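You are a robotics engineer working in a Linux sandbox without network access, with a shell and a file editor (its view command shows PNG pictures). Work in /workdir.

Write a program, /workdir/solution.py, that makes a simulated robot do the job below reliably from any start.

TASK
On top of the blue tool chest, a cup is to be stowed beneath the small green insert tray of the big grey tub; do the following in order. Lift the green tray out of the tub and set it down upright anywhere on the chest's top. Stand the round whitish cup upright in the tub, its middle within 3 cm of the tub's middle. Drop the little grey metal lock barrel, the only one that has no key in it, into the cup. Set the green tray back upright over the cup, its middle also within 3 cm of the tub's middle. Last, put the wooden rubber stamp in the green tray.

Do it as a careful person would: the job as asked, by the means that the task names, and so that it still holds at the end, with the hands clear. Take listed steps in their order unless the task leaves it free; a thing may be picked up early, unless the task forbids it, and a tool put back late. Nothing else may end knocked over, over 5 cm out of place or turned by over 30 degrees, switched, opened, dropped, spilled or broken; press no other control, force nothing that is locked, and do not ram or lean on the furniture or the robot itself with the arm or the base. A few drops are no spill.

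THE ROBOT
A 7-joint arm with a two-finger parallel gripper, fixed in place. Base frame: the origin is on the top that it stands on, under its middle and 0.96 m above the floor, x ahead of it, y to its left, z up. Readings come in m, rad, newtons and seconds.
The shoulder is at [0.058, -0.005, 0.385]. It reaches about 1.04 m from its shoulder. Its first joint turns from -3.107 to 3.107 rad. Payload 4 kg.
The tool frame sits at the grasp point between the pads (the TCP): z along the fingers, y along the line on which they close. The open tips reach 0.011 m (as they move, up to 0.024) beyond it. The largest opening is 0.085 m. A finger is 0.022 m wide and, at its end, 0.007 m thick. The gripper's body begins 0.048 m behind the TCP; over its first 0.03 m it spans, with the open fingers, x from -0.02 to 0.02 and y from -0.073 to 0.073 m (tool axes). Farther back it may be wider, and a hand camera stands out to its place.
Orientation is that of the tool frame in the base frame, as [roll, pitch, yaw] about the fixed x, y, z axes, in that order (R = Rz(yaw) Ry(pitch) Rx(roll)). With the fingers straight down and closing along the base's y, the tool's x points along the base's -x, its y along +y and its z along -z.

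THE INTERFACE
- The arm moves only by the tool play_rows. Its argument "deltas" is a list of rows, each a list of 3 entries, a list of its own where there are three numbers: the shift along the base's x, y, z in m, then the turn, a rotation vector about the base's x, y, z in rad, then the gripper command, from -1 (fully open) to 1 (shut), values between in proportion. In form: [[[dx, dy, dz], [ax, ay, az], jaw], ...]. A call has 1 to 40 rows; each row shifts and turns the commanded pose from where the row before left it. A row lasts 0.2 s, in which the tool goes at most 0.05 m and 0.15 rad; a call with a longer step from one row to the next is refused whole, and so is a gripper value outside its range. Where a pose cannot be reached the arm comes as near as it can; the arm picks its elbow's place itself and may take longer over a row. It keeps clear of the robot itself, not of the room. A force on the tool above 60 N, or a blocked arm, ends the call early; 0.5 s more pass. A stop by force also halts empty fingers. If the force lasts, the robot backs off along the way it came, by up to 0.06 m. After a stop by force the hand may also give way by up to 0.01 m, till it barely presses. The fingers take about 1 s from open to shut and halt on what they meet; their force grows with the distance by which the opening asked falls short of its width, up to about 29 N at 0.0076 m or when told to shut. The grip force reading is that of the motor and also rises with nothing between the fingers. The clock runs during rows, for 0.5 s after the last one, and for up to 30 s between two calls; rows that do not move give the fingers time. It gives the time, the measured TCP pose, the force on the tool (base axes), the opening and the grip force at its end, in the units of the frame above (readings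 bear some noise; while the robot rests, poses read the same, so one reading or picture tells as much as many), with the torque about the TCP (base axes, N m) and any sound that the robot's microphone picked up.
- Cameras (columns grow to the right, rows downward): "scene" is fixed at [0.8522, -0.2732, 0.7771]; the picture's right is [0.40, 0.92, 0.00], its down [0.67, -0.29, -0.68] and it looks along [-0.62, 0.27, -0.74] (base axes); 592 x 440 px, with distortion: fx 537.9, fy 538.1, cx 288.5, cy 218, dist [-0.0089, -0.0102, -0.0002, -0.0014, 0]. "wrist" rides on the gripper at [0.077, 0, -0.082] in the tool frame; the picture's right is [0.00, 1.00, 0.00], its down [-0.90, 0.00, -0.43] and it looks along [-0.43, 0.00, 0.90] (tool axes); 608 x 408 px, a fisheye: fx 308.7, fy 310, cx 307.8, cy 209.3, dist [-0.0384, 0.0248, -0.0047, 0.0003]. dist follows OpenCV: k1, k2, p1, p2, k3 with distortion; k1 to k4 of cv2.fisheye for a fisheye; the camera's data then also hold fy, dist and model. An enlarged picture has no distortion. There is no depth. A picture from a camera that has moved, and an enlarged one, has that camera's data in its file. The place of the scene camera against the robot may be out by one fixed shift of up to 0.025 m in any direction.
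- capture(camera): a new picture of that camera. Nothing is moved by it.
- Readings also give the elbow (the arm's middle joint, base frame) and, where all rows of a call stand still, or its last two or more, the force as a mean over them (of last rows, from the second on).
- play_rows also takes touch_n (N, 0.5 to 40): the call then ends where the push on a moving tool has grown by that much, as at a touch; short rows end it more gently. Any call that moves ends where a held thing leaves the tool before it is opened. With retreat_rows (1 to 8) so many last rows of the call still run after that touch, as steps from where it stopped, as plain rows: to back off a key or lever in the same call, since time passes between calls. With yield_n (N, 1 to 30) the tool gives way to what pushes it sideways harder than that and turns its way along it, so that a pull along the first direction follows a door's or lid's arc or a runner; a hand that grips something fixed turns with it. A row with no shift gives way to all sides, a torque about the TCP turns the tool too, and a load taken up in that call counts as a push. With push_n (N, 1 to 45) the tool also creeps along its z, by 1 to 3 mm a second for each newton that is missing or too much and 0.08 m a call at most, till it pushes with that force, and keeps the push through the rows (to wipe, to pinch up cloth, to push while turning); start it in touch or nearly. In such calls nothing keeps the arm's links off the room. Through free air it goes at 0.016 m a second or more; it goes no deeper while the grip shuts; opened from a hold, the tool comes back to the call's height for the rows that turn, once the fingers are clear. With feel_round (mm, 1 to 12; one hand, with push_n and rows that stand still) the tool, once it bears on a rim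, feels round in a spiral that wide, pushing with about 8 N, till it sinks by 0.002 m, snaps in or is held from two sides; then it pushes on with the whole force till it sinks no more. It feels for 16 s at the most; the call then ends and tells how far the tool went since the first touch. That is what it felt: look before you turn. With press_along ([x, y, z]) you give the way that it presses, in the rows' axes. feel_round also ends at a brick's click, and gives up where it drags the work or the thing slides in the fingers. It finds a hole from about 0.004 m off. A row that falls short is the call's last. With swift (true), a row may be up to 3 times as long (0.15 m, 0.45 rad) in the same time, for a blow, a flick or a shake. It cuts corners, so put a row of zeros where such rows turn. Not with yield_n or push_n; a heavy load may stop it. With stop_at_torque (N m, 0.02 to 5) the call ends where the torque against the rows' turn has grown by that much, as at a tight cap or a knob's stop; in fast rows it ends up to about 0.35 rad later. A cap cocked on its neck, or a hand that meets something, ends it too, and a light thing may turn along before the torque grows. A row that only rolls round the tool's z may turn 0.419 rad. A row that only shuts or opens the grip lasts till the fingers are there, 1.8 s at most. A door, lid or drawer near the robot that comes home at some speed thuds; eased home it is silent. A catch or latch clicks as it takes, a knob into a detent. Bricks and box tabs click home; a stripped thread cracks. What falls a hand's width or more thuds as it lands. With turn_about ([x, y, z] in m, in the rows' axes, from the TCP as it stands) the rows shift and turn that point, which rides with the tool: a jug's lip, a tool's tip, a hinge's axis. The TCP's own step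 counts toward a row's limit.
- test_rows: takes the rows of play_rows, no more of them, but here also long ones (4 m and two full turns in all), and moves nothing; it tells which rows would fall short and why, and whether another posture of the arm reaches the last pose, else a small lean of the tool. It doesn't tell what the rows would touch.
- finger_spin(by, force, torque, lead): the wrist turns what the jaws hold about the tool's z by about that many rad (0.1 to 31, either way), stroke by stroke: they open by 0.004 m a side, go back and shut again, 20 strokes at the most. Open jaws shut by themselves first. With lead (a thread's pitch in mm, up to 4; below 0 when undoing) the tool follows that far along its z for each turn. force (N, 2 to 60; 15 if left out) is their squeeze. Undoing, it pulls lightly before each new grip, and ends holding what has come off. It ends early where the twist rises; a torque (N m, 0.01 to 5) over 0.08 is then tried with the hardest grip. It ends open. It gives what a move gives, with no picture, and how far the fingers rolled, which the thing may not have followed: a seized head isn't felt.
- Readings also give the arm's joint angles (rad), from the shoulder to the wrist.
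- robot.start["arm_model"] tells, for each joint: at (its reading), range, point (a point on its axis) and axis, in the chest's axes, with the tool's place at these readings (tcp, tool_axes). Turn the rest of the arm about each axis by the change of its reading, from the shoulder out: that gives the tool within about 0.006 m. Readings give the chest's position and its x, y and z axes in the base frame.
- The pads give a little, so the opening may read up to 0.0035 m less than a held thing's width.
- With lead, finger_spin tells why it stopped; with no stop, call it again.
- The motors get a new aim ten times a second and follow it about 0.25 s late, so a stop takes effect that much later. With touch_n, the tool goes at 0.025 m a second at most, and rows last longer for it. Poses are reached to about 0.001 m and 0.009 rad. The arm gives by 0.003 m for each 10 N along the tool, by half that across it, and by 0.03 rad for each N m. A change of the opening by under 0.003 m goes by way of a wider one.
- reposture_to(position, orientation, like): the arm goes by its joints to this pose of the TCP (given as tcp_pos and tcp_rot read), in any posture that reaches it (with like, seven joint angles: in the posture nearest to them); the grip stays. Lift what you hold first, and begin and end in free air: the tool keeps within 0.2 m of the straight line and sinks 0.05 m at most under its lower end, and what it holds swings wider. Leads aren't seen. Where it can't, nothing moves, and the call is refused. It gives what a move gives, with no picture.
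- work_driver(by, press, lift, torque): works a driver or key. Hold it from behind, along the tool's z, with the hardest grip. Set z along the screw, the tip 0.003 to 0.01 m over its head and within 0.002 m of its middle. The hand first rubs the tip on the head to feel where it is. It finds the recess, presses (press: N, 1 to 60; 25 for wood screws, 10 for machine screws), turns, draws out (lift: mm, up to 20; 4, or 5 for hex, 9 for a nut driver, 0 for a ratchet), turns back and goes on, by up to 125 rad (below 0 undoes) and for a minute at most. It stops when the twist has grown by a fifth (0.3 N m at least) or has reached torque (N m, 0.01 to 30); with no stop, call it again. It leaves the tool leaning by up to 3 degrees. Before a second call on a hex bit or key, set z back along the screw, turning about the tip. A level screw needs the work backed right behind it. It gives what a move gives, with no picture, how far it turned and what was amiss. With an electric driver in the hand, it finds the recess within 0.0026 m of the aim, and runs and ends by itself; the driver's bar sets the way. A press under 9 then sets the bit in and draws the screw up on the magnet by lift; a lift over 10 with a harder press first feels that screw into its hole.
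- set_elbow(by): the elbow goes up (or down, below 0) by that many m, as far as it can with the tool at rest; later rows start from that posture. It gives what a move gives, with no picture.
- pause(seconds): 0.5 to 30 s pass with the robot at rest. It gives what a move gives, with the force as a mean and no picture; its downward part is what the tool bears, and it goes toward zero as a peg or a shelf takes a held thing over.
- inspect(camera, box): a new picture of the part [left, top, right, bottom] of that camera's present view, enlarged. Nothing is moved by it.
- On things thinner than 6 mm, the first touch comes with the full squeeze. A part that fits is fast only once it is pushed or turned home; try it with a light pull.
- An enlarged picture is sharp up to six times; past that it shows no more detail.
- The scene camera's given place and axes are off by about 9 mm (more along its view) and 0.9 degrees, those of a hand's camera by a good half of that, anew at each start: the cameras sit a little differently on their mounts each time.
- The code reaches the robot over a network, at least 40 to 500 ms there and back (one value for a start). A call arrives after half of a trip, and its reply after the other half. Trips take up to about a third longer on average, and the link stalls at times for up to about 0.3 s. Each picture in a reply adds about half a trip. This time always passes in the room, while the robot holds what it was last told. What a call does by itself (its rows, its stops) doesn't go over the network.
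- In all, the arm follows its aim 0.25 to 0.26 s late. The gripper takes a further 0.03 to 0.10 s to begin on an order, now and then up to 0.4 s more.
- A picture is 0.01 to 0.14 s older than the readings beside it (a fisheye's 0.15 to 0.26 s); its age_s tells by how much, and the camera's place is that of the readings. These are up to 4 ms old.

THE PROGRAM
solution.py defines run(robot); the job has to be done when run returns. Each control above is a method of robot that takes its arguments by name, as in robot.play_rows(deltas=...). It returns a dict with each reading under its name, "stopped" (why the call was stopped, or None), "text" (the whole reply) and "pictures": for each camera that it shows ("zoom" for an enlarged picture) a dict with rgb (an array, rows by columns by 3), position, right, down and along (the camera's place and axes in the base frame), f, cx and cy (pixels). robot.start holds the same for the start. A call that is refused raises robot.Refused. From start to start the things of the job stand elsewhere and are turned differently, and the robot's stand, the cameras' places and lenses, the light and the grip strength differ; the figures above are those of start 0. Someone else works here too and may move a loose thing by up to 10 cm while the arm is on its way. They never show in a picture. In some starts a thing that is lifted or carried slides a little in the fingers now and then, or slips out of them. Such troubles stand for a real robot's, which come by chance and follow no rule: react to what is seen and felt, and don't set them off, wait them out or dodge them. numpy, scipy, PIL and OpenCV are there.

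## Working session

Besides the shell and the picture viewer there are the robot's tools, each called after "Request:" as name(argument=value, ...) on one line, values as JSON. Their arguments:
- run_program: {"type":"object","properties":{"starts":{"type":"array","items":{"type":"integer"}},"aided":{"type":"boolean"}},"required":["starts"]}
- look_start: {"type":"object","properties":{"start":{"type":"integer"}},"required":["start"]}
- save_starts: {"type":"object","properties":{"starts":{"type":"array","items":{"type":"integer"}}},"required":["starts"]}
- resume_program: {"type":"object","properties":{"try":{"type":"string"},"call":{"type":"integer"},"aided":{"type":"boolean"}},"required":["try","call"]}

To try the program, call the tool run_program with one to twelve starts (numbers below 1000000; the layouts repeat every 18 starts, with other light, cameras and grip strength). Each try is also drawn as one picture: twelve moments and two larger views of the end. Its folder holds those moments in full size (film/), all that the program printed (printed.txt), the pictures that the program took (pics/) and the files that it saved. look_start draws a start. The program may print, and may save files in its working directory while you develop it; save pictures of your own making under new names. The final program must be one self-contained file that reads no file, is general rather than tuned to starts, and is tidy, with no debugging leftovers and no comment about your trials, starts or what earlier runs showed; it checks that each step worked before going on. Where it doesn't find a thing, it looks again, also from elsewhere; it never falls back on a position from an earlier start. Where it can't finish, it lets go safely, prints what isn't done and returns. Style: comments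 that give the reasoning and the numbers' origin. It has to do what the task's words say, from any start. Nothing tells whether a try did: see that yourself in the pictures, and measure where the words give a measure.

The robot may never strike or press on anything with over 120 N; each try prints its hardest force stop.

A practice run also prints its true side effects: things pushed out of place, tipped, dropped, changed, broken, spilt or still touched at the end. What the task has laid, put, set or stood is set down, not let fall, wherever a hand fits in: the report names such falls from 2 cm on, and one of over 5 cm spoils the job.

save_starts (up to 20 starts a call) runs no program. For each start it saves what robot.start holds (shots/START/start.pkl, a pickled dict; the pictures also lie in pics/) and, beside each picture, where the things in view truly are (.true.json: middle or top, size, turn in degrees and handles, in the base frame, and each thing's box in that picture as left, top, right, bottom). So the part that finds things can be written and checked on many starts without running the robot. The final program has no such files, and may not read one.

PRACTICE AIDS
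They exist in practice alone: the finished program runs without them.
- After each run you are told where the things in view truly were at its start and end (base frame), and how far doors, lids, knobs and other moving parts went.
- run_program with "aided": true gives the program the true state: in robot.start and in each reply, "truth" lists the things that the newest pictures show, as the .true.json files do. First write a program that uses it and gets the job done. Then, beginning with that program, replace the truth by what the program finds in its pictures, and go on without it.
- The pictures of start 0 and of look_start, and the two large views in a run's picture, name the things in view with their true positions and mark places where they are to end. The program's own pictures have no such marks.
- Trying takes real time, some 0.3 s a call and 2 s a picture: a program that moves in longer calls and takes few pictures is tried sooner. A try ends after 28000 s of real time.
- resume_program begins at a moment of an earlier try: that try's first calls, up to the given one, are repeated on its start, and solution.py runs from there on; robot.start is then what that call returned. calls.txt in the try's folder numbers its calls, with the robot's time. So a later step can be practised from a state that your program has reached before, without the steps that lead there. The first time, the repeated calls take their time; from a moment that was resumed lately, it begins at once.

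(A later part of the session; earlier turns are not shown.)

```bash
cd /workdir && cat src/b_seeing.py
```

```text
# ---------------------------------------------------------------- pictures

def sample(image, pixels):
    pixels = np.atleast_2d(pixels.astype(np.float32))
    grid = pixels[None] if pixels.ndim == 2 else pixels
    values = cv2.remap(image, grid[..., 0], grid[..., 1], cv2.INTER_LINEAR)
    return values[0] if pixels.ndim == 2 else values


def grown(mask, by):
    return cv2.dilate(mask.astype(np.uint8), cv2.getStructuringElement(cv2.MORPH_ELLIPSE, (2 * by + 1,) * 2)) > 0


def loop_normals(pixels):
    """Outward unit normals of a closed curve in a picture."""
    tangent = np.roll(pixels, -1, axis=0) - np.roll(pixels, 1, axis=0)
    normal = tangent[:, ::-1] * [1, -1] / (np.linalg.norm(tangent, axis=1, keepdims=True) + 1e-9)
    return normal if np.sum(normal * (pixels - pixels.mean(axis=0))) > 0 else -normal


class View:
    """One picture of the hand camera, with the tool's pose and opening at that moment."""

    def __init__(self, picture, tool, opening, mount):
        self.picture, self.tool, self.opening = picture, tool, opening
        self.rgb = cv2.GaussianBlur(picture["rgb"].astype(np.float32), (0, 0), 0.7)
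        self.brightness = np.log(self.rgb.mean(axis=2) + 4)
        self.remount(mount)

    def remount(self, mount):
        """Correct the camera's given pose by a shift and a turn (six numbers) in its own axes."""
        u, _, vt = np.linalg.svd(np.c_[self.picture["right"], self.picture["down"], self.picture["along"]])
        self.place = np.asarray(self.picture["position"]) + u @ vt @ mount[:3]
        self.axes = u @ vt @ turn(mount[3:])

    def project(self, points):
        lens, local = self.picture, (points - self.place) @ self.axes
        off_axis = np.hypot(local[..., 0], local[..., 1]) + 1e-12
        angle = np.minimum(np.arctan2(off_axis, local[..., 2]), 1.6)
        k1, k2, k3, k4 = lens["dist"][:4]
        square = angle ** 2
        scale = angle * (1 + square * (k1 + square * (k2 + square * (k3 + square * k4)))) / off_axis
        return np.stack([lens["cx"] + lens["f"] * scale * local[..., 0],
                         lens["cy"] + lens["fy"] * scale * local[..., 1]], axis=-1)

    def rays(self, pixels):
        lens = self.picture
        flat = cv2.fisheye.undistortPoints(
            np.asarray(pixels, float).reshape(-1, 1, 2),
            np.array([[lens["f"], 0, lens["cx"]], [0, lens["fy"], lens["cy"]], [0, 0, 1]]),
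            np.asarray(lens["dist"][:4], float)).reshape(-1, 2)
        rays = np.c_[flat, np.ones(len(flat))] @ self.axes.T
        return rays / np.linalg.norm(rays, axis=1, keepdims=True)

    def on_plane(self, pixels, z):
        rays = self.rays(pixels)
        return self.place + rays * ((z - self.place[2]) / np.minimum(rays[:, 2], -1e-3))[:, None]

    def slopes(self, points, normals):
        """How many pixels each point's image goes along its normal for a metre along x, y and z."""
        here = self.project(points)
        return np.stack([((self.project(points + 1e-4 * axis) - here) * normals).sum(axis=1) / 1e-4
                         for axis in (X, Y, Z)], axis=1)

    def hull_loop(self, points, step=0.002):
        """The points of a convex body that form its outline from here, in order."""
        rays = points - self.place
        rays /= np.linalg.norm(rays, axis=1, keepdims=True)
        ahead = rays.mean(axis=0) / np.linalg.norm(rays.mean(axis=0))
        side = np.cross(ahead, self.axes[:, 1] + 0.01 * self.axes[:, 0])
        flat = rays @ np.c_[side, np.cross(ahead, side)] / np.maximum(rays @ ahead, 0.05)[:, None]
        order = cv2.convexHull((flat * 1000).astype(np.float32), returnPoints=False)[:, 0]
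        return along_loop(points[order], step)

    def filled(self, loops):
        mask = np.zeros(self.brightness.shape, np.uint8)
        for loop in loops:
            cv2.fillPoly(mask, [np.round(self.project(loop) * 8).astype(np.int32)], 1, shift=3)
        return mask > 0

    def covered_by(self, bodies):
        return self.filled([self.hull_loop(body, 0.005) for body in bodies])

    def find_clear_part(self):
        """The pixels that show the room: not the black corners, the picture's border or the fingers."""
        rows, columns = np.indices(self.brightness.shape)
        self.clear = np.hypot(columns - self.picture["cx"], rows - self.picture["cy"]) < self.picture["f"]
        self.clear[[0, 1, -2, -1]] = self.clear[:, [0, 1, -2, -1]] = False
        fingers = apply(self.tool, box_corners(hand_boxes(self.opening)[:12]))
        self.clear &= ~grown(self.covered_by(fingers), 4)

    def sees(self, pixels):
        return sample(self.clear.astype(np.float32), pixels) > 0.99

    def top_map(self, image, z, xs, ys):
        """The image as it would lie on the plane at height z: one row for each y, one column for each x."""
        pixels = self.project(np.stack([*np.meshgrid(xs, ys), np.full((len(ys), len(xs)), z)], axis=-1))
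        return sample(image.astype(np.float32), pixels), self.sees(pixels)

    def find_hues(self, grey):
        """Hues as logarithms of colour ratios against the tub's grey, which takes out light and cast."""
        red, green, blue = np.moveaxis(np.log((self.rgb + 4) / (grey + 4)), 2, 0)
        self.warmth, self.greenness = red - blue, green - (red + blue) / 2

    def sort_pixels(self, tub, chest):
        """Make a mask for each coloured thing. Each limit lies about halfway between two surfaces:

        greenness is 0.3 on the tray and under 0.08 on all else; warmth is 0.4 on the stamp's wood (0.25
        where it shines), 0.17 on the room's floor, -0.06 to 0.06 in the tub, -0.13 on the cup and under
        -0.5 on the blue lip. The cup has the mat's hue, but is at least half as bright again.
        """
        self.tub = tub
        self.on_tub = self.covered_by([apply(tub, TUB.corners)])
        stand = grown(self.covered_by([part[::7] for part in STAND_PARTS[:2]]), 4)
        top = self.filled([apply(chest, ring(0, *CHEST_HALF, 0.001, 0.01))])
        self.on_mat = top & ~self.on_tub & ~stand & self.clear
        self.on_top = self.on_mat | (self.on_tub & self.clear)
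        green = self.greenness > 0.13
        mat = self.brightness[self.on_mat & ~green]
        self.mat_brightness = np.percentile(mat, 40) if mat.size > 2000 else np.median(self.brightness) - 0.8
        wood = (self.warmth > np.where(self.on_top, 0.18, 0.28)) & (self.brightness > self.mat_brightness)
        # Where the cup is brighter than the tub, the camera washes out its hue by about this much.
        washed = 0.1 * np.maximum(0, self.brightness - np.median(self.brightness[self.on_tub])) if self.on_tub.any() else 0
        cool = (self.warmth < np.where(self.on_tub, washed - 0.1, -0.06)) & (self.warmth > -0.3)
        white = cool & ~grown(green, 1) & (self.brightness > self.mat_brightness + 0.4) & self.on_top
        self.masks = {name: cv2.morphologyEx((mask & self.clear).astype(np.uint8), cv2.MORPH_OPEN, np.ones((3, 3)))
                      for name, mask in (("tray", green), ("stamp", wood), ("cup", white))}
        # The cup's rim shows as a thin line that is brighter than both its sides.
        self.ridges = cv2.morphologyEx(self.brightness, cv2.MORPH_TOPHAT, np.ones((7, 7)))

    def hidden_by_tub(self, points):
        local, eye = within(self.tub, points), within(self.tub, self.place)
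        rim = TUB_HEIGHT / 2
        to_rim = (eye - local) * ((rim - local[:, 2]) / np.maximum(eye[2] - local[:, 2], 1e-3))[:, None]
        inside = outside_by(local, *TUB_MOUTH) < 0
        behind_wall = outside_by(local + to_rim, *TUB_MOUTH) > -0.002
        behind_tub = np.min([outside_by(local + k * to_rim, *TUB_RIM) for k in (0.3, 0.6, 1)], axis=0) < 0.002
        return (local[:, 2] < rim) & np.where(inside, behind_wall, behind_tub)


# ---------------------------------------------------------------- tub, chest and the camera's mount

MAP_STEP = 0.0025
MAP_X, MAP_Y = np.arange(-0.3, 0.9, MAP_STEP), np.arange(-0.6, 0.6, MAP_STEP)  # all that is in easy reach
TUB_SEEN = 0.7  # the rim's true place has 0.85 or more of its edge points met


def best_match(layers, points, weights_at, yaws):
    """Slide and turn a pattern of points over top maps; gives the level pose where it scores highest."""
    half = int(np.linalg.norm(points[:, :2], axis=1).max() / MAP_STEP) + 2
    best = (-np.inf, None)
    for yaw in yaws:
        cells = np.round(points @ turn(yaw * Z).T / MAP_STEP).astype(int) + half
        score = 0
        for layer, weights in zip(layers, weights_at(yaw)):
            pattern = np.zeros((2 * half + 1,) * 2, np.float32)
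            np.add.at(pattern, (cells[:, 1], cells[:, 0]), weights)
            score = score + cv2.filter2D(layer, -1, pattern, borderType=cv2.BORDER_CONSTANT)
        row, column = np.unravel_index(score.argmax(), score.shape)
        if score[row, column] > best[0]:
            best = (score[row, column], level((MAP_X[column], MAP_Y[row], 0), yaw))
    return best[1]


def search_tub(views):
    """The rough pose of the tub: where edges run the right way all round a rim of its size and height."""
    layers = np.zeros((2, len(MAP_Y), len(MAP_X)), np.float32)
    for view in views:
        image, seen = view.top_map(view.brightness, TUB_HEIGHT, MAP_X, MAP_Y)
        slope = cv2.Sobel(image, -1, 1, 0) + 1j * cv2.Sobel(image, -1, 0, 1)
        # Doubling the angle makes an edge count alike whichever of its sides is the bright one.
        edge = slope ** 2 / (np.abs(slope) ** 2 + 0.2 ** 2) * ~grown(~seen, 2)
        layers += [cv2.GaussianBlur(part.astype(np.float32), (0, 0), 1.2) for part in (edge.real, edge.imag)]
    rim = ring(0, *np.mean([TUB_RIM, TUB_MOUTH], axis=0))
    facing = np.arctan2(*loop_normals(rim[:, :2]).T[::-1])
    found = best_match(layers, rim, lambda yaw: (np.cos(2 * (facing + yaw)), np.sin(2 * (facing + yaw))),
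                       np.radians(np.arange(-90, 90, 3)))
    return shifted(found, TUB_HEIGHT / 2 * Z)


def fit_tub(views, tub, mount, calibrate):
    """Fit the rim's two edges to the pictures. Gives the tub, the mount and the share of edge points met.

    With `calibrate` the camera's mount is fitted as well. Views at different turns of the hand tell
    the two apart, since an error of the mount turns with the hand while the tub stays.
    """
    edges = [(ring(TUB_HEIGHT / 2, *TUB_RIM, 0.005), -1), (ring(TUB_HEIGHT / 2, *TUB_MOUTH, 0.005), 1)]
    # The mount is off by some 5 mm and half a degree; the tub's x, y and yaw are free.
    stiffness = 1 / np.array([0.005] * 3 + [0.009] * 3 + [1] * 3) * ([1] * 9 if calibrate else [1e6] * 6 + [1] * 3)
    for reach in (12, 10, 7, 5, 3, 3, 3):
        steps = np.arange(-reach, reach + 0.1, 0.5)
        slopes, misses, looked_at = [np.zeros((0, 9))], [np.zeros(0)], 0
        for view, (edge, sign) in itertools.product(views, edges):
            points = apply(tub, edge)
            pixels = view.project(points)
            normals = loop_normals(pixels)
            lines = pixels[:, None] + steps[:, None] * normals[:, None]
            # The rim faces the light, so it is brighter than what lies on either side of it.
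            rise = sign * np.gradient(sample(view.brightness, lines), 0.5, axis=1)
            peak = rise.argmax(axis=1)
            seen = view.sees(lines).all(axis=1)
            met = seen & (rise.max(axis=1) > 0.025) & (peak > 0) & (peak < len(steps) - 1)
            looked_at += seen.sum()
            slope = view.slopes(points, normals)[met]
            slopes.append(np.c_[-slope @ view.axes, -np.cross(points[met] - view.place, slope) @ view.axes,
                                slope[:, :2], np.cross(points[met] - tub[:3, 3], slope)[:, 2]])
            misses.append(steps[peak[met]])
        slope, miss = np.vstack(slopes), np.concatenate(misses)
        weight = 1 / (1 + (miss / (reach / 4)) ** 2)
        change = np.linalg.solve(slope.T @ (slope * weight[:, None]) + np.diag(stiffness ** 2),
                                 slope.T @ (miss * weight) - calibrate * stiffness ** 2 * np.r_[mount, 0, 0, 0])
        mount = mount + change[:6]
        tub = level(tub[:3, 3] + [*change[6:8], 0], yaw_of(tub) + change[8])
        for view in views:
            view.remount(mount)
    return tub, mount, np.sum(np.abs(miss) < 1.1) / max(looked_at, 100)


def best_calibration(views, guesses):
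    """Fit tub and mount from one first guess after the other, till nearly the whole rim is met.

    A guess that is out by more than the rim's width (8 mm) can hook the fit on a wrong edge.
    """
    fits = []
    for tub, mount in guesses:
        for view in views:
            view.remount(mount)
        fits.append(fit_tub(views, search_tub(views) if tub is None else tub, mount, calibrate=True))
        if fits[-1][2] > 0.9:
            break
    best = max(fits, key=lambda fit: fit[2])
    for view in views:
        view.remount(best[1])
        view.find_clear_part()
    return best


def calibrate_height(view):
    """In one view, the rim's size and shape tell the camera's height and lean."""
    return best_calibration([view], [(None, np.r_[along * Z, 0, 0, 0]) for along in (0, 0.01, -0.01, 0.02, -0.02)])


def calibrate_sideways(views, tub, mount):
    """What the first view leaves open is a level shift of camera and tub together; the others settle it."""
    shifts = sorted(itertools.product(np.arange(-3, 4) * 0.007, repeat=2), key=np.linalg.norm)
    return best_calibration(views, [(shifted(tub, [*shift, 0]), mount + np.r_[shift @ views[0].axes[:2], 0, 0, 0])
                                    for shift in np.array(shifts)])


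def tub_grey(views, tub):
    """The colour of the tub's inner walls, high up where nothing stands before them."""
    wall = apply(tub, np.vstack([ring(z, 0.143, 0.093, 0.015) for z in (0.025, 0.035)]))
    colours = []
    for view in views:
        pixels = view.project(wall)
        colours.append(sample(view.rgb, pixels)[view.sees(pixels)])
    return np.median(np.vstack(colours), axis=0)


def search_chest(views):
    """The chest's top, from its blue lip."""
    blue = sum(np.prod(view.top_map(view.warmth < -0.45, LIP_HEIGHT, MAP_X, MAP_Y), axis=0) for view in views)
    lip = ring(0, CHEST_HALF[0] + LIP_WIDTH / 2, CHEST_HALF[1] + LIP_WIDTH / 2, 0.001)
    layers = [cv2.GaussianBlur(blue.astype(np.float32), (0, 0), 1.5)]
    rough = best_match(layers, lip, lambda yaw: [1], np.radians(np.arange(-90, 90, 3)))
    return best_match(layers, lip, lambda yaw: [1], yaw_of(rough) + np.radians(np.arange(-2, 2.1, 0.5)))


# ---------------------------------------------------------------- tray, cup and stamp

# How far a fit may plausibly move from its first guess: x, y, z and the turns about them.
RESTING = np.array([0.1, 0.1, 1e-5, 1e-5, 1e-5, 1])
FREE = np.array([0.1, 0.1, 0.1, 1, 1, 1])
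CUP_RIM = ring(0.03, *[CUP_RADIUS - 0.0003] * 3, 0.003)
CUP_MOUTH = skin(lathe((0.03, 0.037), (0.03, 0.003)), 0.005)
# A right pose scores 0.8 to 1 from afar, and a bit less from close by, where the fingers shade the thing.
SURE_FIT, FAIR_FIT = 0.8, 0.55
# First guesses for a thing that has fallen: flat on a side, or leaning on something.
TUMBLES = {"cup": [(np.pi / 2 * X, RESTING), (0.5 * X, FREE), (0.9 * X, FREE)],
           "stamp": [(1.42 * X, FREE), (1.3 * Y, FREE)],
           "tray": [(np.pi * X, RESTING)] + [(tilt * axis, FREE) for tilt in (0.5, 1.2) for axis in (X, Y)]}
HIDDEN_BY = {"tray": ("cup", "stamp"), "cup": ("tray", "stamp"), "stamp": ()}


class Sighting:
    """What one view shows of one thing near a place: its mask there and the mask's true border."""

    def __init__(self, view, name, near, radius):
        self.view, self.name, self.shape = view, name, SHAPES[name]
        ball = near + radius * np.vstack([ring(z, *[np.sqrt(1 - z * z)] * 3, 0.5) for z in (-0.9, -0.5, 0, 0.5, 0.9)])
        ball[:, 2] = np.minimum(ball[:, 2], view.place[2] - 0.02)
        count, labels, stats, _ = cv2.connectedComponentsWithStats(view.masks[name] * view.covered_by([ball]))
        areas = stats[1:, cv2.CC_STAT_AREA]
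        self.mask = np.isin(labels, 1 + np.flatnonzero(areas > max(60, 0.15 * areas.max(initial=0)))).astype(np.uint8)
        loops, _ = cv2.findContours(self.mask, cv2.RETR_EXTERNAL, cv2.CHAIN_APPROX_NONE)
        cv2.drawContours(self.mask, loops, -1, 1, -1)
        # Where the mask ends at a finger, at the tub's rim or at another thing, it may just be hidden.
        self.unknown = grown(~(view.on_top if name == "cup" else view.clear), 2)
        for other in HIDDEN_BY[name]:
            self.unknown |= grown(cv2.morphologyEx(view.masks[other], cv2.MORPH_OPEN, np.ones((5, 5))), 2) & (self.mask == 0)
        border = np.vstack([loop[:, 0] for loop in loops] + [np.zeros((0, 2), int)])
        border = border[~grown(self.unknown, 2)[border[:, 1], border[:, 0]]]
        if len(border) and near[2] < TUB_HEIGHT:
            at_rim = outside_by(within(view.tub, view.on_plane(border, TUB_HEIGHT)), *TUB_RIM)
            border = border[(at_rim > 0.004) | (at_rim < -0.011)]
        self.border = border[::max(1, len(border) // 120)].astype(float)

    def outline(self, at):
        """Points on the thing's outline at that pose, their pixels and the outward normals there."""
        loops = [self.view.hull_loop(apply(at, hull)) for hull in self.shape.hulls]
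        images = [self.view.project(loop) for loop in loops]
        normals = [loop_normals(image) for image in images]
        free = [np.all([((image[:, None] - images[k][::3]) * normals[k][::3]).sum(axis=2).max(axis=1) > -0.5
                        for k in range(len(images)) if k != part] + [np.ones(len(image), bool)], axis=0)
                for part, image in enumerate(images)]
        return [np.vstack(parts)[np.concatenate(free)] for parts in (loops, images, normals)]

    def misses(self, at, reach):
        """Model points, their normals in the picture, and by how many pixels the picture lies off them."""
        points, pixels, normals = self.outline(at)
        distance, nearest = cKDTree(pixels).query(self.border)
        # Border pixels lie half a pixel inside the true edge.
        miss = ((self.border - pixels[nearest]) * normals[nearest]).sum(axis=1) + 0.5
        miss = np.where(distance > np.abs(miss) + 4, np.sign(miss) * distance, miss)
        # Shade takes bites out of the cup's mask, and its label out of the stamp's: they say nothing.
        telling = (miss > -reach) | (self.name == "tray")
        points, normals, miss = points[nearest[telling]], normals[nearest[telling]], miss[telling]
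        if self.name == "cup" and within(at, self.view.place)[2] > 0.04:
            rim = apply(at, CUP_RIM)
            pixels = self.view.project(rim)
            across, steps = loop_normals(pixels), np.arange(-reach, reach + 0.1, 0.5)
            lines = pixels[:, None] + steps[:, None] * across[:, None]
            ridge = sample(self.view.ridges, lines)
            seen = self.view.sees(lines).all(axis=1) & ~self.view.hidden_by_tub(rim)
            off = np.where(ridge.max(axis=1) > 0.05, steps[ridge.argmax(axis=1)], np.inf)
            points, normals = np.vstack([points, rim[seen]]), np.vstack([normals, across[seen]])
            miss = np.r_[miss, off[seen]]
        return points, normals, miss

    def support(self, at):
        """Of the thing's surface points that should show, how many fall on its mask, and how many are there."""
        points, eye = apply(at, self.shape.skin[::7]), within(at, self.view.place)
        if self.name == "cup":
            # Its mouth and upper side show well; the lower wall is in shade or takes on the tub's hue.
            into_mouth = eye[2] > 0.6 * np.linalg.norm(eye)
            points = apply(at, CUP_MOUTH) if into_mouth else points[points[:, 2] > at[2, 3] + 0.015]
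        pixels = self.view.project(points)
        shown = (sample((~self.unknown).astype(np.float32), pixels) > 0.99) & ~self.view.hidden_by_tub(points)
        return np.sum(sample(grown(self.mask, 2).astype(np.float32), pixels)[shown] > 0.5), shown.sum()


def fit_thing(sightings, guess, spread):
    """Draw the thing's outline onto the masks' borders. Gives its pose and a quality from 0 to 1."""
    at, stiffness = guess, np.diag(spread ** -2.0)
    for reach in (24, 16, 12, 8, 6, 4, 3, 3):  # in pixels: from a wide catch down to the edge's own blur
        normal = stiffness + np.diag([1e3] * 3 + [10] * 3) * reach  # damping, for what a view leaves open
        pull = -stiffness @ np.r_[at[:3, 3] - guess[:3, 3], turn_vector(at[:3, :3] @ guess[:3, :3].T)]
        for sighting in sightings:
            points, normals, miss = sighting.misses(at, reach)
            slope = sighting.view.slopes(points, normals)
            slope = np.c_[slope, np.cross(points - at[:3, 3], slope)]
            weight = 1 / (1 + (miss / (reach / 3)) ** 2)
            normal += slope.T @ (slope * weight[:, None])
            pull += slope.T @ (np.where(weight > 0, miss, 0) * weight)
        change = np.linalg.solve(normal, pull)
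        at = pose(at[:3, 3] + change[:3], turn(change[3:]) @ at[:3, :3])
    return at, fit_quality(sightings, at)


def fit_quality(sightings, at):
    miss = np.concatenate([sighting.misses(at, 4)[2] for sighting in sightings])
    on_mask, shown = np.sum([sighting.support(at) for sighting in sightings], axis=0)
    if len(miss) < 25 or shown < 10:
        return 0.0
    return np.mean(1 / (1 + (miss / 3.5) ** 4)) * on_mask / shown


def refit_thing(name, views, guess):
    """Follow a thing that may have been slid or turned a little on what it rests on."""
    radius = SHAPES[name].radius + 0.02
    return fit_thing([Sighting(view, name, guess[:3, 3], radius) for view in views], guess, RESTING)


def supports(name, place, places):
    """The heights of the level surfaces on which that thing could be standing there."""
    heights = [FLOOR if lies_over(place, "tub", places) else 0]
    if name == "tray" and stands(places.get("cup")) and np.hypot(*(place - places["cup"][:3, 3])[:2]) < 0.06:
        heights.append(SHAPES["cup"].highest(places["cup"]))
    if name != "tray" and stands(places.get("tray")) and lies_over(place, "tray", places):
        heights.append(SHAPES["tray"].lowest(places["tray"]) + FLOOR)
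    return heights


def likely_places(name, views, places):
    """Where the thing's middle would be if one of the larger patches of its colour were it."""
    found = []
    for view in views:
        _, _, stats, middles = cv2.connectedComponentsWithStats(view.masks[name])
        patches = [middles[k] for k in 1 + np.argsort(-stats[1:, cv2.CC_STAT_AREA]) if stats[k, cv2.CC_STAT_AREA] > 250]
        for pixel in [p for p in patches if lies_over(view.on_plane(p, 0.05)[0], "chest", places, 0.03)][:2]:
            for height in supports(name, view.on_plane(pixel, 0.05)[0], places):
                place = view.on_plane(pixel, height + SHAPES[name].height / 2)[0]
                if all(np.linalg.norm(place - other) > 0.015 for other in found):
                    found.append(place)
    return found


def search_thing(name, views, places):
    """Find a thing anywhere on the top, standing or tumbled. Gives its pose and the fit's quality."""
    shape, yaws = SHAPES[name], np.arange(8) * np.pi / 4
    spots = [(place, [Sighting(view, name, place, shape.radius + 0.03) for view in views])
             for place in likely_places(name, views, places)]
    standing = [fit_thing(sightings, level(place, yaw), RESTING)
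                for place, sightings in spots for yaw in yaws[:1 if name == "cup" else 4]]
    best = max(standing, key=lambda fit: fit[1], default=(None, 0.0))
    if best[1] > SURE_FIT:
        return refit_thing(name, views, best[0])
    for (place, sightings), yaw, (tilt, spread) in itertools.product(spots[:3], yaws, TUMBLES[name]):
        guess = pose(place, turn(yaw * Z) @ turn(tilt))
        at, quality = fit_thing(sightings, shifted(guess, (place[2] - shape.height / 2 - shape.lowest(guess)) * Z), spread)
        # With more guesses and more freedoms to fit with, a tumbled pose must be clearly better to count.
        quality -= 0.05 if spread is RESTING else 0.1
        if quality > best[1] and -0.012 < shape.lowest(at) < TUB_HEIGHT + 0.01:
            best = shifted(at, max(0, supports(name, at[:3, 3], places)[0] - shape.lowest(at)) * Z), quality
    return best
```

```bash
cd /workdir && cat src/c_barrel.py src/d_planning.py; cat dev/build.py; ls dev runs
```

```text
# ---------------------------------------------------------------- the barrel

BARREL_SEEN = 0.3  # a barrel in plain view scores 0.5 to 1, shade and sheen under 0.15


def bare_floor(view, holder, places):
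    """The pixels in which the holder's floor should show, but for a barrel on it."""
    height, outline, mouth = FLOORS[holder]
    at = places[holder]
    bare = view.on_mat if holder == "chest" else view.clear & view.filled([apply(at, ring(*mouth))])
    bare = bare & view.filled([apply(at, ring(height + BARREL_RADIUS, *outline))])
    for name in ("tray", "cup", "stamp"):
        if name != holder and name in places and SHAPES[name].highest(places[name]) > at[2, 3] + height + 0.01:
            bare &= ~grown(view.covered_by([apply(places[name], hull) for hull in SHAPES[name].hulls]), 5)
    return ~grown(~bare, 1)


def barrel_signal(view, holder):
    """What sets the metal off from each floor, scaled so that a barrel stands out by about 1.

    It is brighter than the mat, bluer than tub and cup, and without the green that the tray keeps
    even where it shines.
    """
    if holder == "chest":
        return view.brightness / 0.8
    return -np.minimum(view.greenness, 0.15) / 0.15 if holder == "tray" else -view.warmth / 0.13


def spot_barrel(view, holder, places):
    """The most barrel-like patch on one floor, redrawn from above at 1 mm a pixel: its pose and a score."""
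    height, outline, _ = FLOORS[holder]
    rim = apply(places[holder], ring(height + BARREL_RADIUS, *outline))
    (x, y, _), (end_x, end_y, _) = rim.min(axis=0), rim.max(axis=0)
    layers = np.dstack([barrel_signal(view, holder), bare_floor(view, holder, places)])
    signal, bare = cv2.split(view.top_map(layers, rim[0, 2], np.arange(x, end_x, 0.001), np.arange(y, end_y, 0.001))[0])
    bare = bare > 0.99
    # Closing fills the barrel's dark slots; the opening, with a disc wider than the barrel, leaves the floor.
    signal = cv2.morphologyEx(cv2.GaussianBlur(signal, (0, 0), 1), cv2.MORPH_CLOSE, np.ones((3, 3)))
    disc = cv2.getStructuringElement(cv2.MORPH_ELLIPSE, (25, 25))
    floor = cv2.dilate(np.where(bare, cv2.erode(np.where(bare, signal, 99), disc), -99), disc)
    rise = np.where(bare, signal - floor, 0)
    best = (None, 0.0)
    for limit in (0.4, 0.6):
        count, labels = cv2.connectedComponents((rise > limit).astype(np.uint8))
        for label in 1 + np.flatnonzero(np.bincount(labels.ravel())[1:] > 120):
            cells = np.argwhere(labels == label)[:, ::-1]
            variances, axes = np.linalg.eigh(np.cov(cells.T))
            width, length = np.sqrt(12 * variances)  # of a rectangle with these variances, in mm
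            fill = min(1, len(cells) / (width * length))
            score = min(1, rise[labels == label].mean()) * fill * np.exp(-((length - 31) / 12) ** 2 - ((width - 13) / 7) ** 2)
            if score > best[1]:
                lying = turn(np.arctan2(axes[1, 1], axes[0, 1]) * Z) @ turn(np.pi / 2 * Y)
                best = (pose([*(cells.mean(axis=0) / 1000 + [x, y]), rim[0, 2]], lying), score)
    return best


# ---------------------------------------------------------------- reach and routes

# From the arm's model.
SHOULDER, SHOULDER_HEIGHT = np.array([0.058, -0.005]), 0.385
UPPER_ARM, FOREARM, WRIST_TO_TCP = 0.4207, 0.3143, 0.3095
NEAREST_WRIST = 0.26  # the elbow's limit keeps the wrist this far from the shoulder
MOST_BEND = 1.9  # the wrist bends by 2.04 at the most
MOST_SPIN = 2.2  # leaves the last joint (3.05 either way) enough in hand for a leaning tool
DOWN = turn(np.pi * X)


def arm_terms(tool):
    """A tool pose as the wrist's distance and bearing from the shoulder, the hand's spin, and its lean (x, y)."""
    along = tool[:3, 2]
    wrist = (tool[:3, 3] - WRIST_TO_TCP * along)[:2] - SHOULDER
    lean = np.cross(-Z, along)
    lean = lean * np.arccos(np.clip(-along[2], -1, 1)) / max(np.linalg.norm(lean), 1e-9)
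    bearing = np.arctan2(wrist[1], wrist[0])
    return np.array([np.linalg.norm(wrist), bearing, wrap(yaw_of(turn(-lean) @ tool[:3, :3]) - bearing), *lean[:2]])


def tool_from(terms, height):
    distance, bearing, spin = terms[:3]
    axes = turn([*terms[3:], 0]) @ turn((bearing + spin) * Z) @ DOWN
    wrist = SHOULDER + distance * np.array([np.cos(bearing), np.sin(bearing)])
    return pose([*(wrist + WRIST_TO_TCP * axes[:2, 2]), height], axes)


def lean_of(tool):
    return np.pi - tilt_of(tool)


def backed_off(tool, by):
    return shifted(tool, -by * tool[:3, 2])


def hover_over(tool):
    """Back along the fingers till their tips are above the tub's rim, and by 6 cm at the least."""
    return backed_off(tool, np.clip(0.15 - tool[2, 3], 0.06, 0.125))


def wrist_bend(tool):
    """The angle between forearm and hand when the elbow is up; endless where the arm is too short."""
    line = tool[:3, 3] - WRIST_TO_TCP * tool[:3, 2] - [*SHOULDER, SHOULDER_HEIGHT]
    length, pivot = np.linalg.norm(line), np.cross(Z, line)
    cosine = (FOREARM ** 2 + length ** 2 - UPPER_ARM ** 2) / (2 * FOREARM * length)
    if abs(cosine) > 0.97:
        return np.inf
    return np.arccos(turn(np.arccos(cosine) * pivot / np.linalg.norm(pivot)) @ line @ tool[:3, 2] / length)


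def in_reach(tool):
    """Whether the arm gets there and to the hover over it. Past 1.15 of lean the hand would drag on the top."""
    return lean_of(tool) < 1.15 and all(
        distance > NEAREST_WRIST and abs(spin) < MOST_SPIN and wrist_bend(at) < MOST_BEND
        for at in (tool, hover_over(tool)) for distance, _, spin, _, _ in [arm_terms(at)])


def skyline(points):
    """A top map of the highest point within 15 mm, which covers all errors of seeing and of following."""
    heights = np.zeros((len(MAP_Y), len(MAP_X)), np.float32)
    np.maximum.at(heights, map_cells(points), points[:, 2])
    return cv2.dilate(heights, cv2.getStructuringElement(cv2.MORPH_ELLIPSE, (13, 13)))


def map_cells(points):
    return tuple(np.clip(np.round((points[:, k] - axis[0]) / MAP_STEP).astype(int), 0, len(axis) - 1)
                 for k, axis in ((1, MAP_Y), (0, MAP_X)))


def route(start, goal, body, heights):
    """Tool poses from over the start to over the goal that keep a body (tool frame) above the heights.

    The wrist swings round the shoulder, so all stays in reach. The way climbs and sinks at 45 degrees
    and goes no higher than it must: whatever slips from the fingers then has the least way to fall.
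    """
    first, last = arm_terms(start), arm_terms(goal)
    count = 2 + int(max(gap_xy(start, goal) / 0.01, np.linalg.norm((last - first)[1:]) / 0.06))
    tools = [tool_from(terms, 0) for terms in np.linspace(first, last, count)]
    needed = np.array([np.max(heights[map_cells(points)] - points[:, 2]) for points in (apply(at, body) for at in tools)])
    needed = np.maximum(needed, np.linspace(start[2, 3], goal[2, 3], count))
    # Ten millimetres a step also bounds the climb where the tool only turns.
    steps = np.abs(np.arange(count)[:, None] - np.arange(count))
    return [shifted(at, z * Z) for at, z in zip(tools, np.max(needed - 0.01 * steps, axis=1))]


# ---------------------------------------------------------------- grips

# `tool` is the pose to close in; `held` is the tool's pose in the thing's frame once it hangs in the fingers.
Grip = namedtuple("Grip", "tool held opening width cost")
TRAY_FLARE = 0.12  # the pads stand the tray's flared wall along themselves, which tips it by this much


def pinches(name):
    """Ways to hold a thing, in its own frame.

    Each gives the point between the pads, the closing axis, the fingers' direction, how far the tips go
    past the point, the opening to come with, the width between the pads, and a cost.
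    """
    if name == "tray":
        # A short wall leaves the knuckles room in the tub; the tips stop 3 mm above the tray's floor.
        for out, side, (swing, slide) in itertools.product(
                (X, Y), (1, -1), [*itertools.product((0, 0.25, -0.25, 0.5, -0.5), (0, 0.02, -0.02))]):
            wall, past = (0.0665 if out is X else 0.0465), 0.013 - 0.016 * abs(swing)
            yield (side * wall * out + slide * np.cross(Z, out) + 0.0025 * Z, side * out, turn(swing * out) @ -Z,
                   past, 0.03, 0.003, 2 * abs(swing) + 15 * abs(slide) + 0.3 * (out is Y))
    elif name == "cup":
        # With 81 mm it is too wide for the jaws, so it is taken by the wall, or by both ends if it has fallen.
        for angle, swing in itertools.product(np.arange(24) * np.pi / 12, (0, 0.3, -0.3)):
            out = turn(angle * Z) @ X
            yield 0.0388 * out + 0.015 * Z, out, turn(swing * out) @ -Z, 0.015, 0.03, 0.0055, 2 * abs(swing)
        for angle, (opening, shift) in itertools.product(
                np.arange(36) * np.pi / 18, ((FULL_OPENING, 0), (0.072, 0), (0.072, 0.003), (0.072, -0.003))):
            out = turn(angle * Z) @ X
            yield 0.032 * out + shift * Z, Z, -out, 0.007, opening, 0.06, 30 * (FULL_OPENING - opening + abs(shift))
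    elif name == "stamp":
        for angle, swing in itertools.product(np.arange(12) * np.pi / 12, (0, 0.3, -0.3, 0.6, -0.6)):
            across = turn(angle * Z) @ Y
            yield 0.024 * Z, across, turn(swing * across) @ -Z, 0.024, 0.055, 0.03, 2 * abs(swing) + 0.2 * np.sin(angle)
        # A fallen stamp is taken by the neck, close to its heavy block, or else by the knob.
        for angle, swing, (z, width, cost) in itertools.product(
                np.arange(24) * np.pi / 12, (0, 0.3, -0.3), ((0.0, 0.016, 0.3), (0.024, 0.03, 0.8))):
            across = turn(angle * Z) @ Y
            yield z * Z, across, turn(swing * across) @ np.cross(across, Z), 0.012, width + 0.026, width, cost + abs(swing)
    else:
        # Its frame has x pointing down. The tips go to 1.5 mm above the floor that it lies on.
        # Beside a wall it is taken askew (it turns in line as the fingers close) or by its ends.
        for (angle, shift, opening, width), swing in itertools.product(
                ((0, 0, 0.032, 0.014), (0, 0, 0.024, 0.014), (0.5, 0, 0.045, 0.014), (-0.5, 0, 0.045, 0.014),
                 (1.57, 0, 0.052, 0.033), (1.57, 0.008, 0.052, 0.033), (1.57, -0.008, 0.052, 0.033)),
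                (0, 0.2, -0.2, 0.4, -0.4)):
            across, past = turn(angle * X) @ Y, (0.0055 - 0.011 * np.sin(abs(swing))) / np.cos(swing)
            yield (shift * Y, across, turn(swing * across) @ X, past, opening, width,
                   3 * abs(swing) + abs(angle) + 40 * abs(opening - 0.032) + 30 * abs(shift))


def grips(name, at):
    """All grips on the thing at that pose that the arm can reach, the cheapest first."""
    found = []
    for point, closing, along, past, opening, width, cost in pinches(name):
        for sign, flare in itertools.product((1, -1), (TRAY_FLARE, 0) if name == "tray" else (0,)):
            axes = np.c_[np.cross(sign * closing, along), sign * closing, along]
            # The tray is gripped along its wall where there is room for that lean, and else straight down.
            tool, held = (pose(point, turn(lean * np.cross(Z, closing)) @ axes) @ pose((past - tip_reach(width)) * Z)
                          for lean in (flare, TRAY_FLARE * (name == "tray")))
            tool = at @ tool
            if in_reach(tool):
                found.append(Grip(tool, held, opening, width, cost + lean_of(tool) + 0.1 * abs(arm_terms(tool)[2])
                                  + 0.3 * (name == "tray" and not flare)))
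    return sorted(found, key=lambda grip: grip.cost)


def tightness(tool, openings, points):
    """A cost for lack of room round the hand: none from 12 mm on, endless under 3 mm (the error of seeing)."""
    room = min(room_for_hand(tool, opening, points) for opening in openings)
    return np.inf if room < 0.003 else max(0, 0.012 - room) / 0.006


def plans(name, at, goals, others, failed):
    """Workable pairs of a grip and a goal, the best first. `goals(grip)` lists poses for the thing, with costs."""
    own, queue, ticket = apply(at, SHAPES[name].skin), [], itertools.count()
    for grip in grips(name, at):
        while queue and queue[0][0] <= grip.cost:
            yield heapq.heappop(queue)[2:]
        if room_for_hand(grip.tool, grip.opening, own) < 0.002:
            continue
        cost = grip.cost + tightness(grip.tool, (grip.opening, grip.width), others)
        cost += sum(np.linalg.norm((grip.tool - tool)[:3] * [0.05, 0.05, 0.05, 1]) < 0.015 for tool in failed)
        if np.isfinite(cost):
            extra, goal = best_goal(name, grip, goals, others)
            if goal is not None:
                heapq.heappush(queue, (cost + extra, next(ticket), grip, goal))
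    for entry in sorted(queue):
        yield entry[2:]


def best_goal(name, grip, goals, others):
    spin, best = arm_terms(grip.tool)[2], (np.inf, None)
    options = [(cost + 0.1 * abs(arm_terms(goal @ grip.held)[2] - spin), goal)
               for goal, cost in goals(grip) if in_reach(goal @ grip.held)]
    for cost, goal in sorted(options, key=lambda option: option[0]):
        if cost >= best[0]:
            break
        cost += tightness(goal @ grip.held, (release_opening(name, grip),), others)
        if cost < best[0]:
            best = (cost, goal)
    return best


def release_opening(name, grip):
    """In the cup there is room for only 5 mm a side."""
    return grip.width + 0.01 if name == "barrel" else grip.opening


def free_spots(name, attitudes, near, chest, others):
    """Poses on the bare mat, with costs: 4 cm all round leaves the fingers room, and nearer is better."""
    taken = np.ones((len(MAP_Y), len(MAP_X)), np.uint8)
    taken[map_cells(others)] = 0
    taken[outside_by(within(chest, np.stack([*np.meshgrid(MAP_X, MAP_Y, [0])], axis=-1)), *CHEST_HALF, 0.001)[..., 0] > 0] = 0
    free = cv2.distanceTransform(taken, cv2.DIST_L2, 5) * MAP_STEP
    places = np.stack(np.meshgrid(MAP_X[::4], MAP_Y[::4], [0]), axis=-1).reshape(-1, 3)
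    places = places[(free[map_cells(places)] > 0.02) & (np.linalg.norm(places[:, :2] - SHOULDER, axis=1) > NEAREST_WRIST)]
    spots = []
    for axes in attitudes:
        body = SHAPES[name].skin[::9] @ axes.T
        room = free[map_cells((places[:, None] + body).reshape(-1, 3))].reshape(len(places), len(body)).min(axis=1)
        costs = np.maximum(0, 0.04 - room) / 0.015 + 2 * np.linalg.norm(places[:, :2] - near[:2], axis=1)
        costs[room < 0.008] = np.inf
        for _ in range(3):  # a few that lie apart, since the hand may not fit or reach at the first
            if np.isfinite(costs.min(initial=np.inf)):
                place = places[costs.argmin()]
                spots.append((pose(place - SHAPES[name].lowest(pose(axes=axes)) * Z, axes), costs.min()))
                costs[np.linalg.norm(places - place, axis=1) < 0.04] = np.inf
    return spots


def righting_way(at, others):
    """Tool poses in which shut fingers roll a lying cup up on to its bottom, or None if there is no room.

    They press on its top, right over the edge on which it tips (10 mm from its bottom), and follow that
    spot round the edge. Its middle is over the edge at 0.63 rad; from 0.9 on it only follows the fingers down.
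    """
    ahead = -at[:3, 2] * [1, 1, 0] / np.linalg.norm(at[:2, 2])
    edge, pivot = at[:3, 3] + 0.02 * ahead - CUP_RADIUS * Z, np.cross(Z, ahead)
    swept = [apply(pose(edge, turn(angle * pivot)) @ pose(-edge) @ at, SHAPES["cup"].skin[::3]) for angle in (0.8, 1.57)]
    if cKDTree(others[others[:, 2] > edge[2] + 0.005]).query(np.vstack(swept))[0].min() < 0.002:
        return None
    # It is the fingers' rear edge, 11 mm from their middle, that stays on the cup.
    spots = [edge + turn(angle * pivot) @ (2 * CUP_RADIUS * Z) + 0.009 * ahead + tip_reach(0) * Z
             for angle in np.linspace(0, 0.9, 10)]
    for side in (ahead, -ahead):
        tools = [pose(spot, np.c_[side, np.cross(-Z, side), -Z]) for spot in spots + [spots[-1] + 0.02 * (ahead + Z)]]
        if all(in_reach(tool) and np.isfinite(tightness(tool, (0,), others)) for tool in tools):
            return tools
    return None
import glob,sys
s=''.join(open(f).read() for f in sorted(glob.glob('/workdir/src/*.py')))
open('/workdir/dev/sol.py','w').write(s)
if len(sys.argv)>1:
    if sys.argv[1]!='final': s+=open('/workdir/dev/hook.py').read().replace('FAULTS = None','FAULTS = '+sys.argv[1])
    open('/workdir/solution.py','w').write(s)
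dev:
aided_v1.py
build.py
cal0.py
chk.py
col.py
col2.py
col3.py
geo.py
grid.py
hook.py
mc.py
mont.py
mounts.pkl
moves.py
p1.py
p2.py
p3.py
reg.py
reg2.py
reg3.py
setups.pkl
slides.py
sol.py
summ.py
t1.py
t10.py
t2.py
t3.py
t4.py
t5.py
t6.py
t7.py
t8.py
t9.py
vw.py

runs:
002_start0
003_start0
004_start0
005_start0
005_start1
005_start3
005_start5
006_start1
006_start10
006_start11
006_start12
006_start13
006_start14
006_start2
006_start4
006_start6
006_start7
006_start8
006_start9
007_start5
008_start0
009_start0
009_start1
010_start10
010_start11
010_start12
010_start13
010_start2
010_start3
010_start4
010_start5
010_start6
010_start7
010_start8
010_start9
011_start15
011_start16
011_start17
011_start18
011_start19
011_start20
011_start21
011_start22
012_start15
013_start15
014_start17
015_start20
016_start18
```

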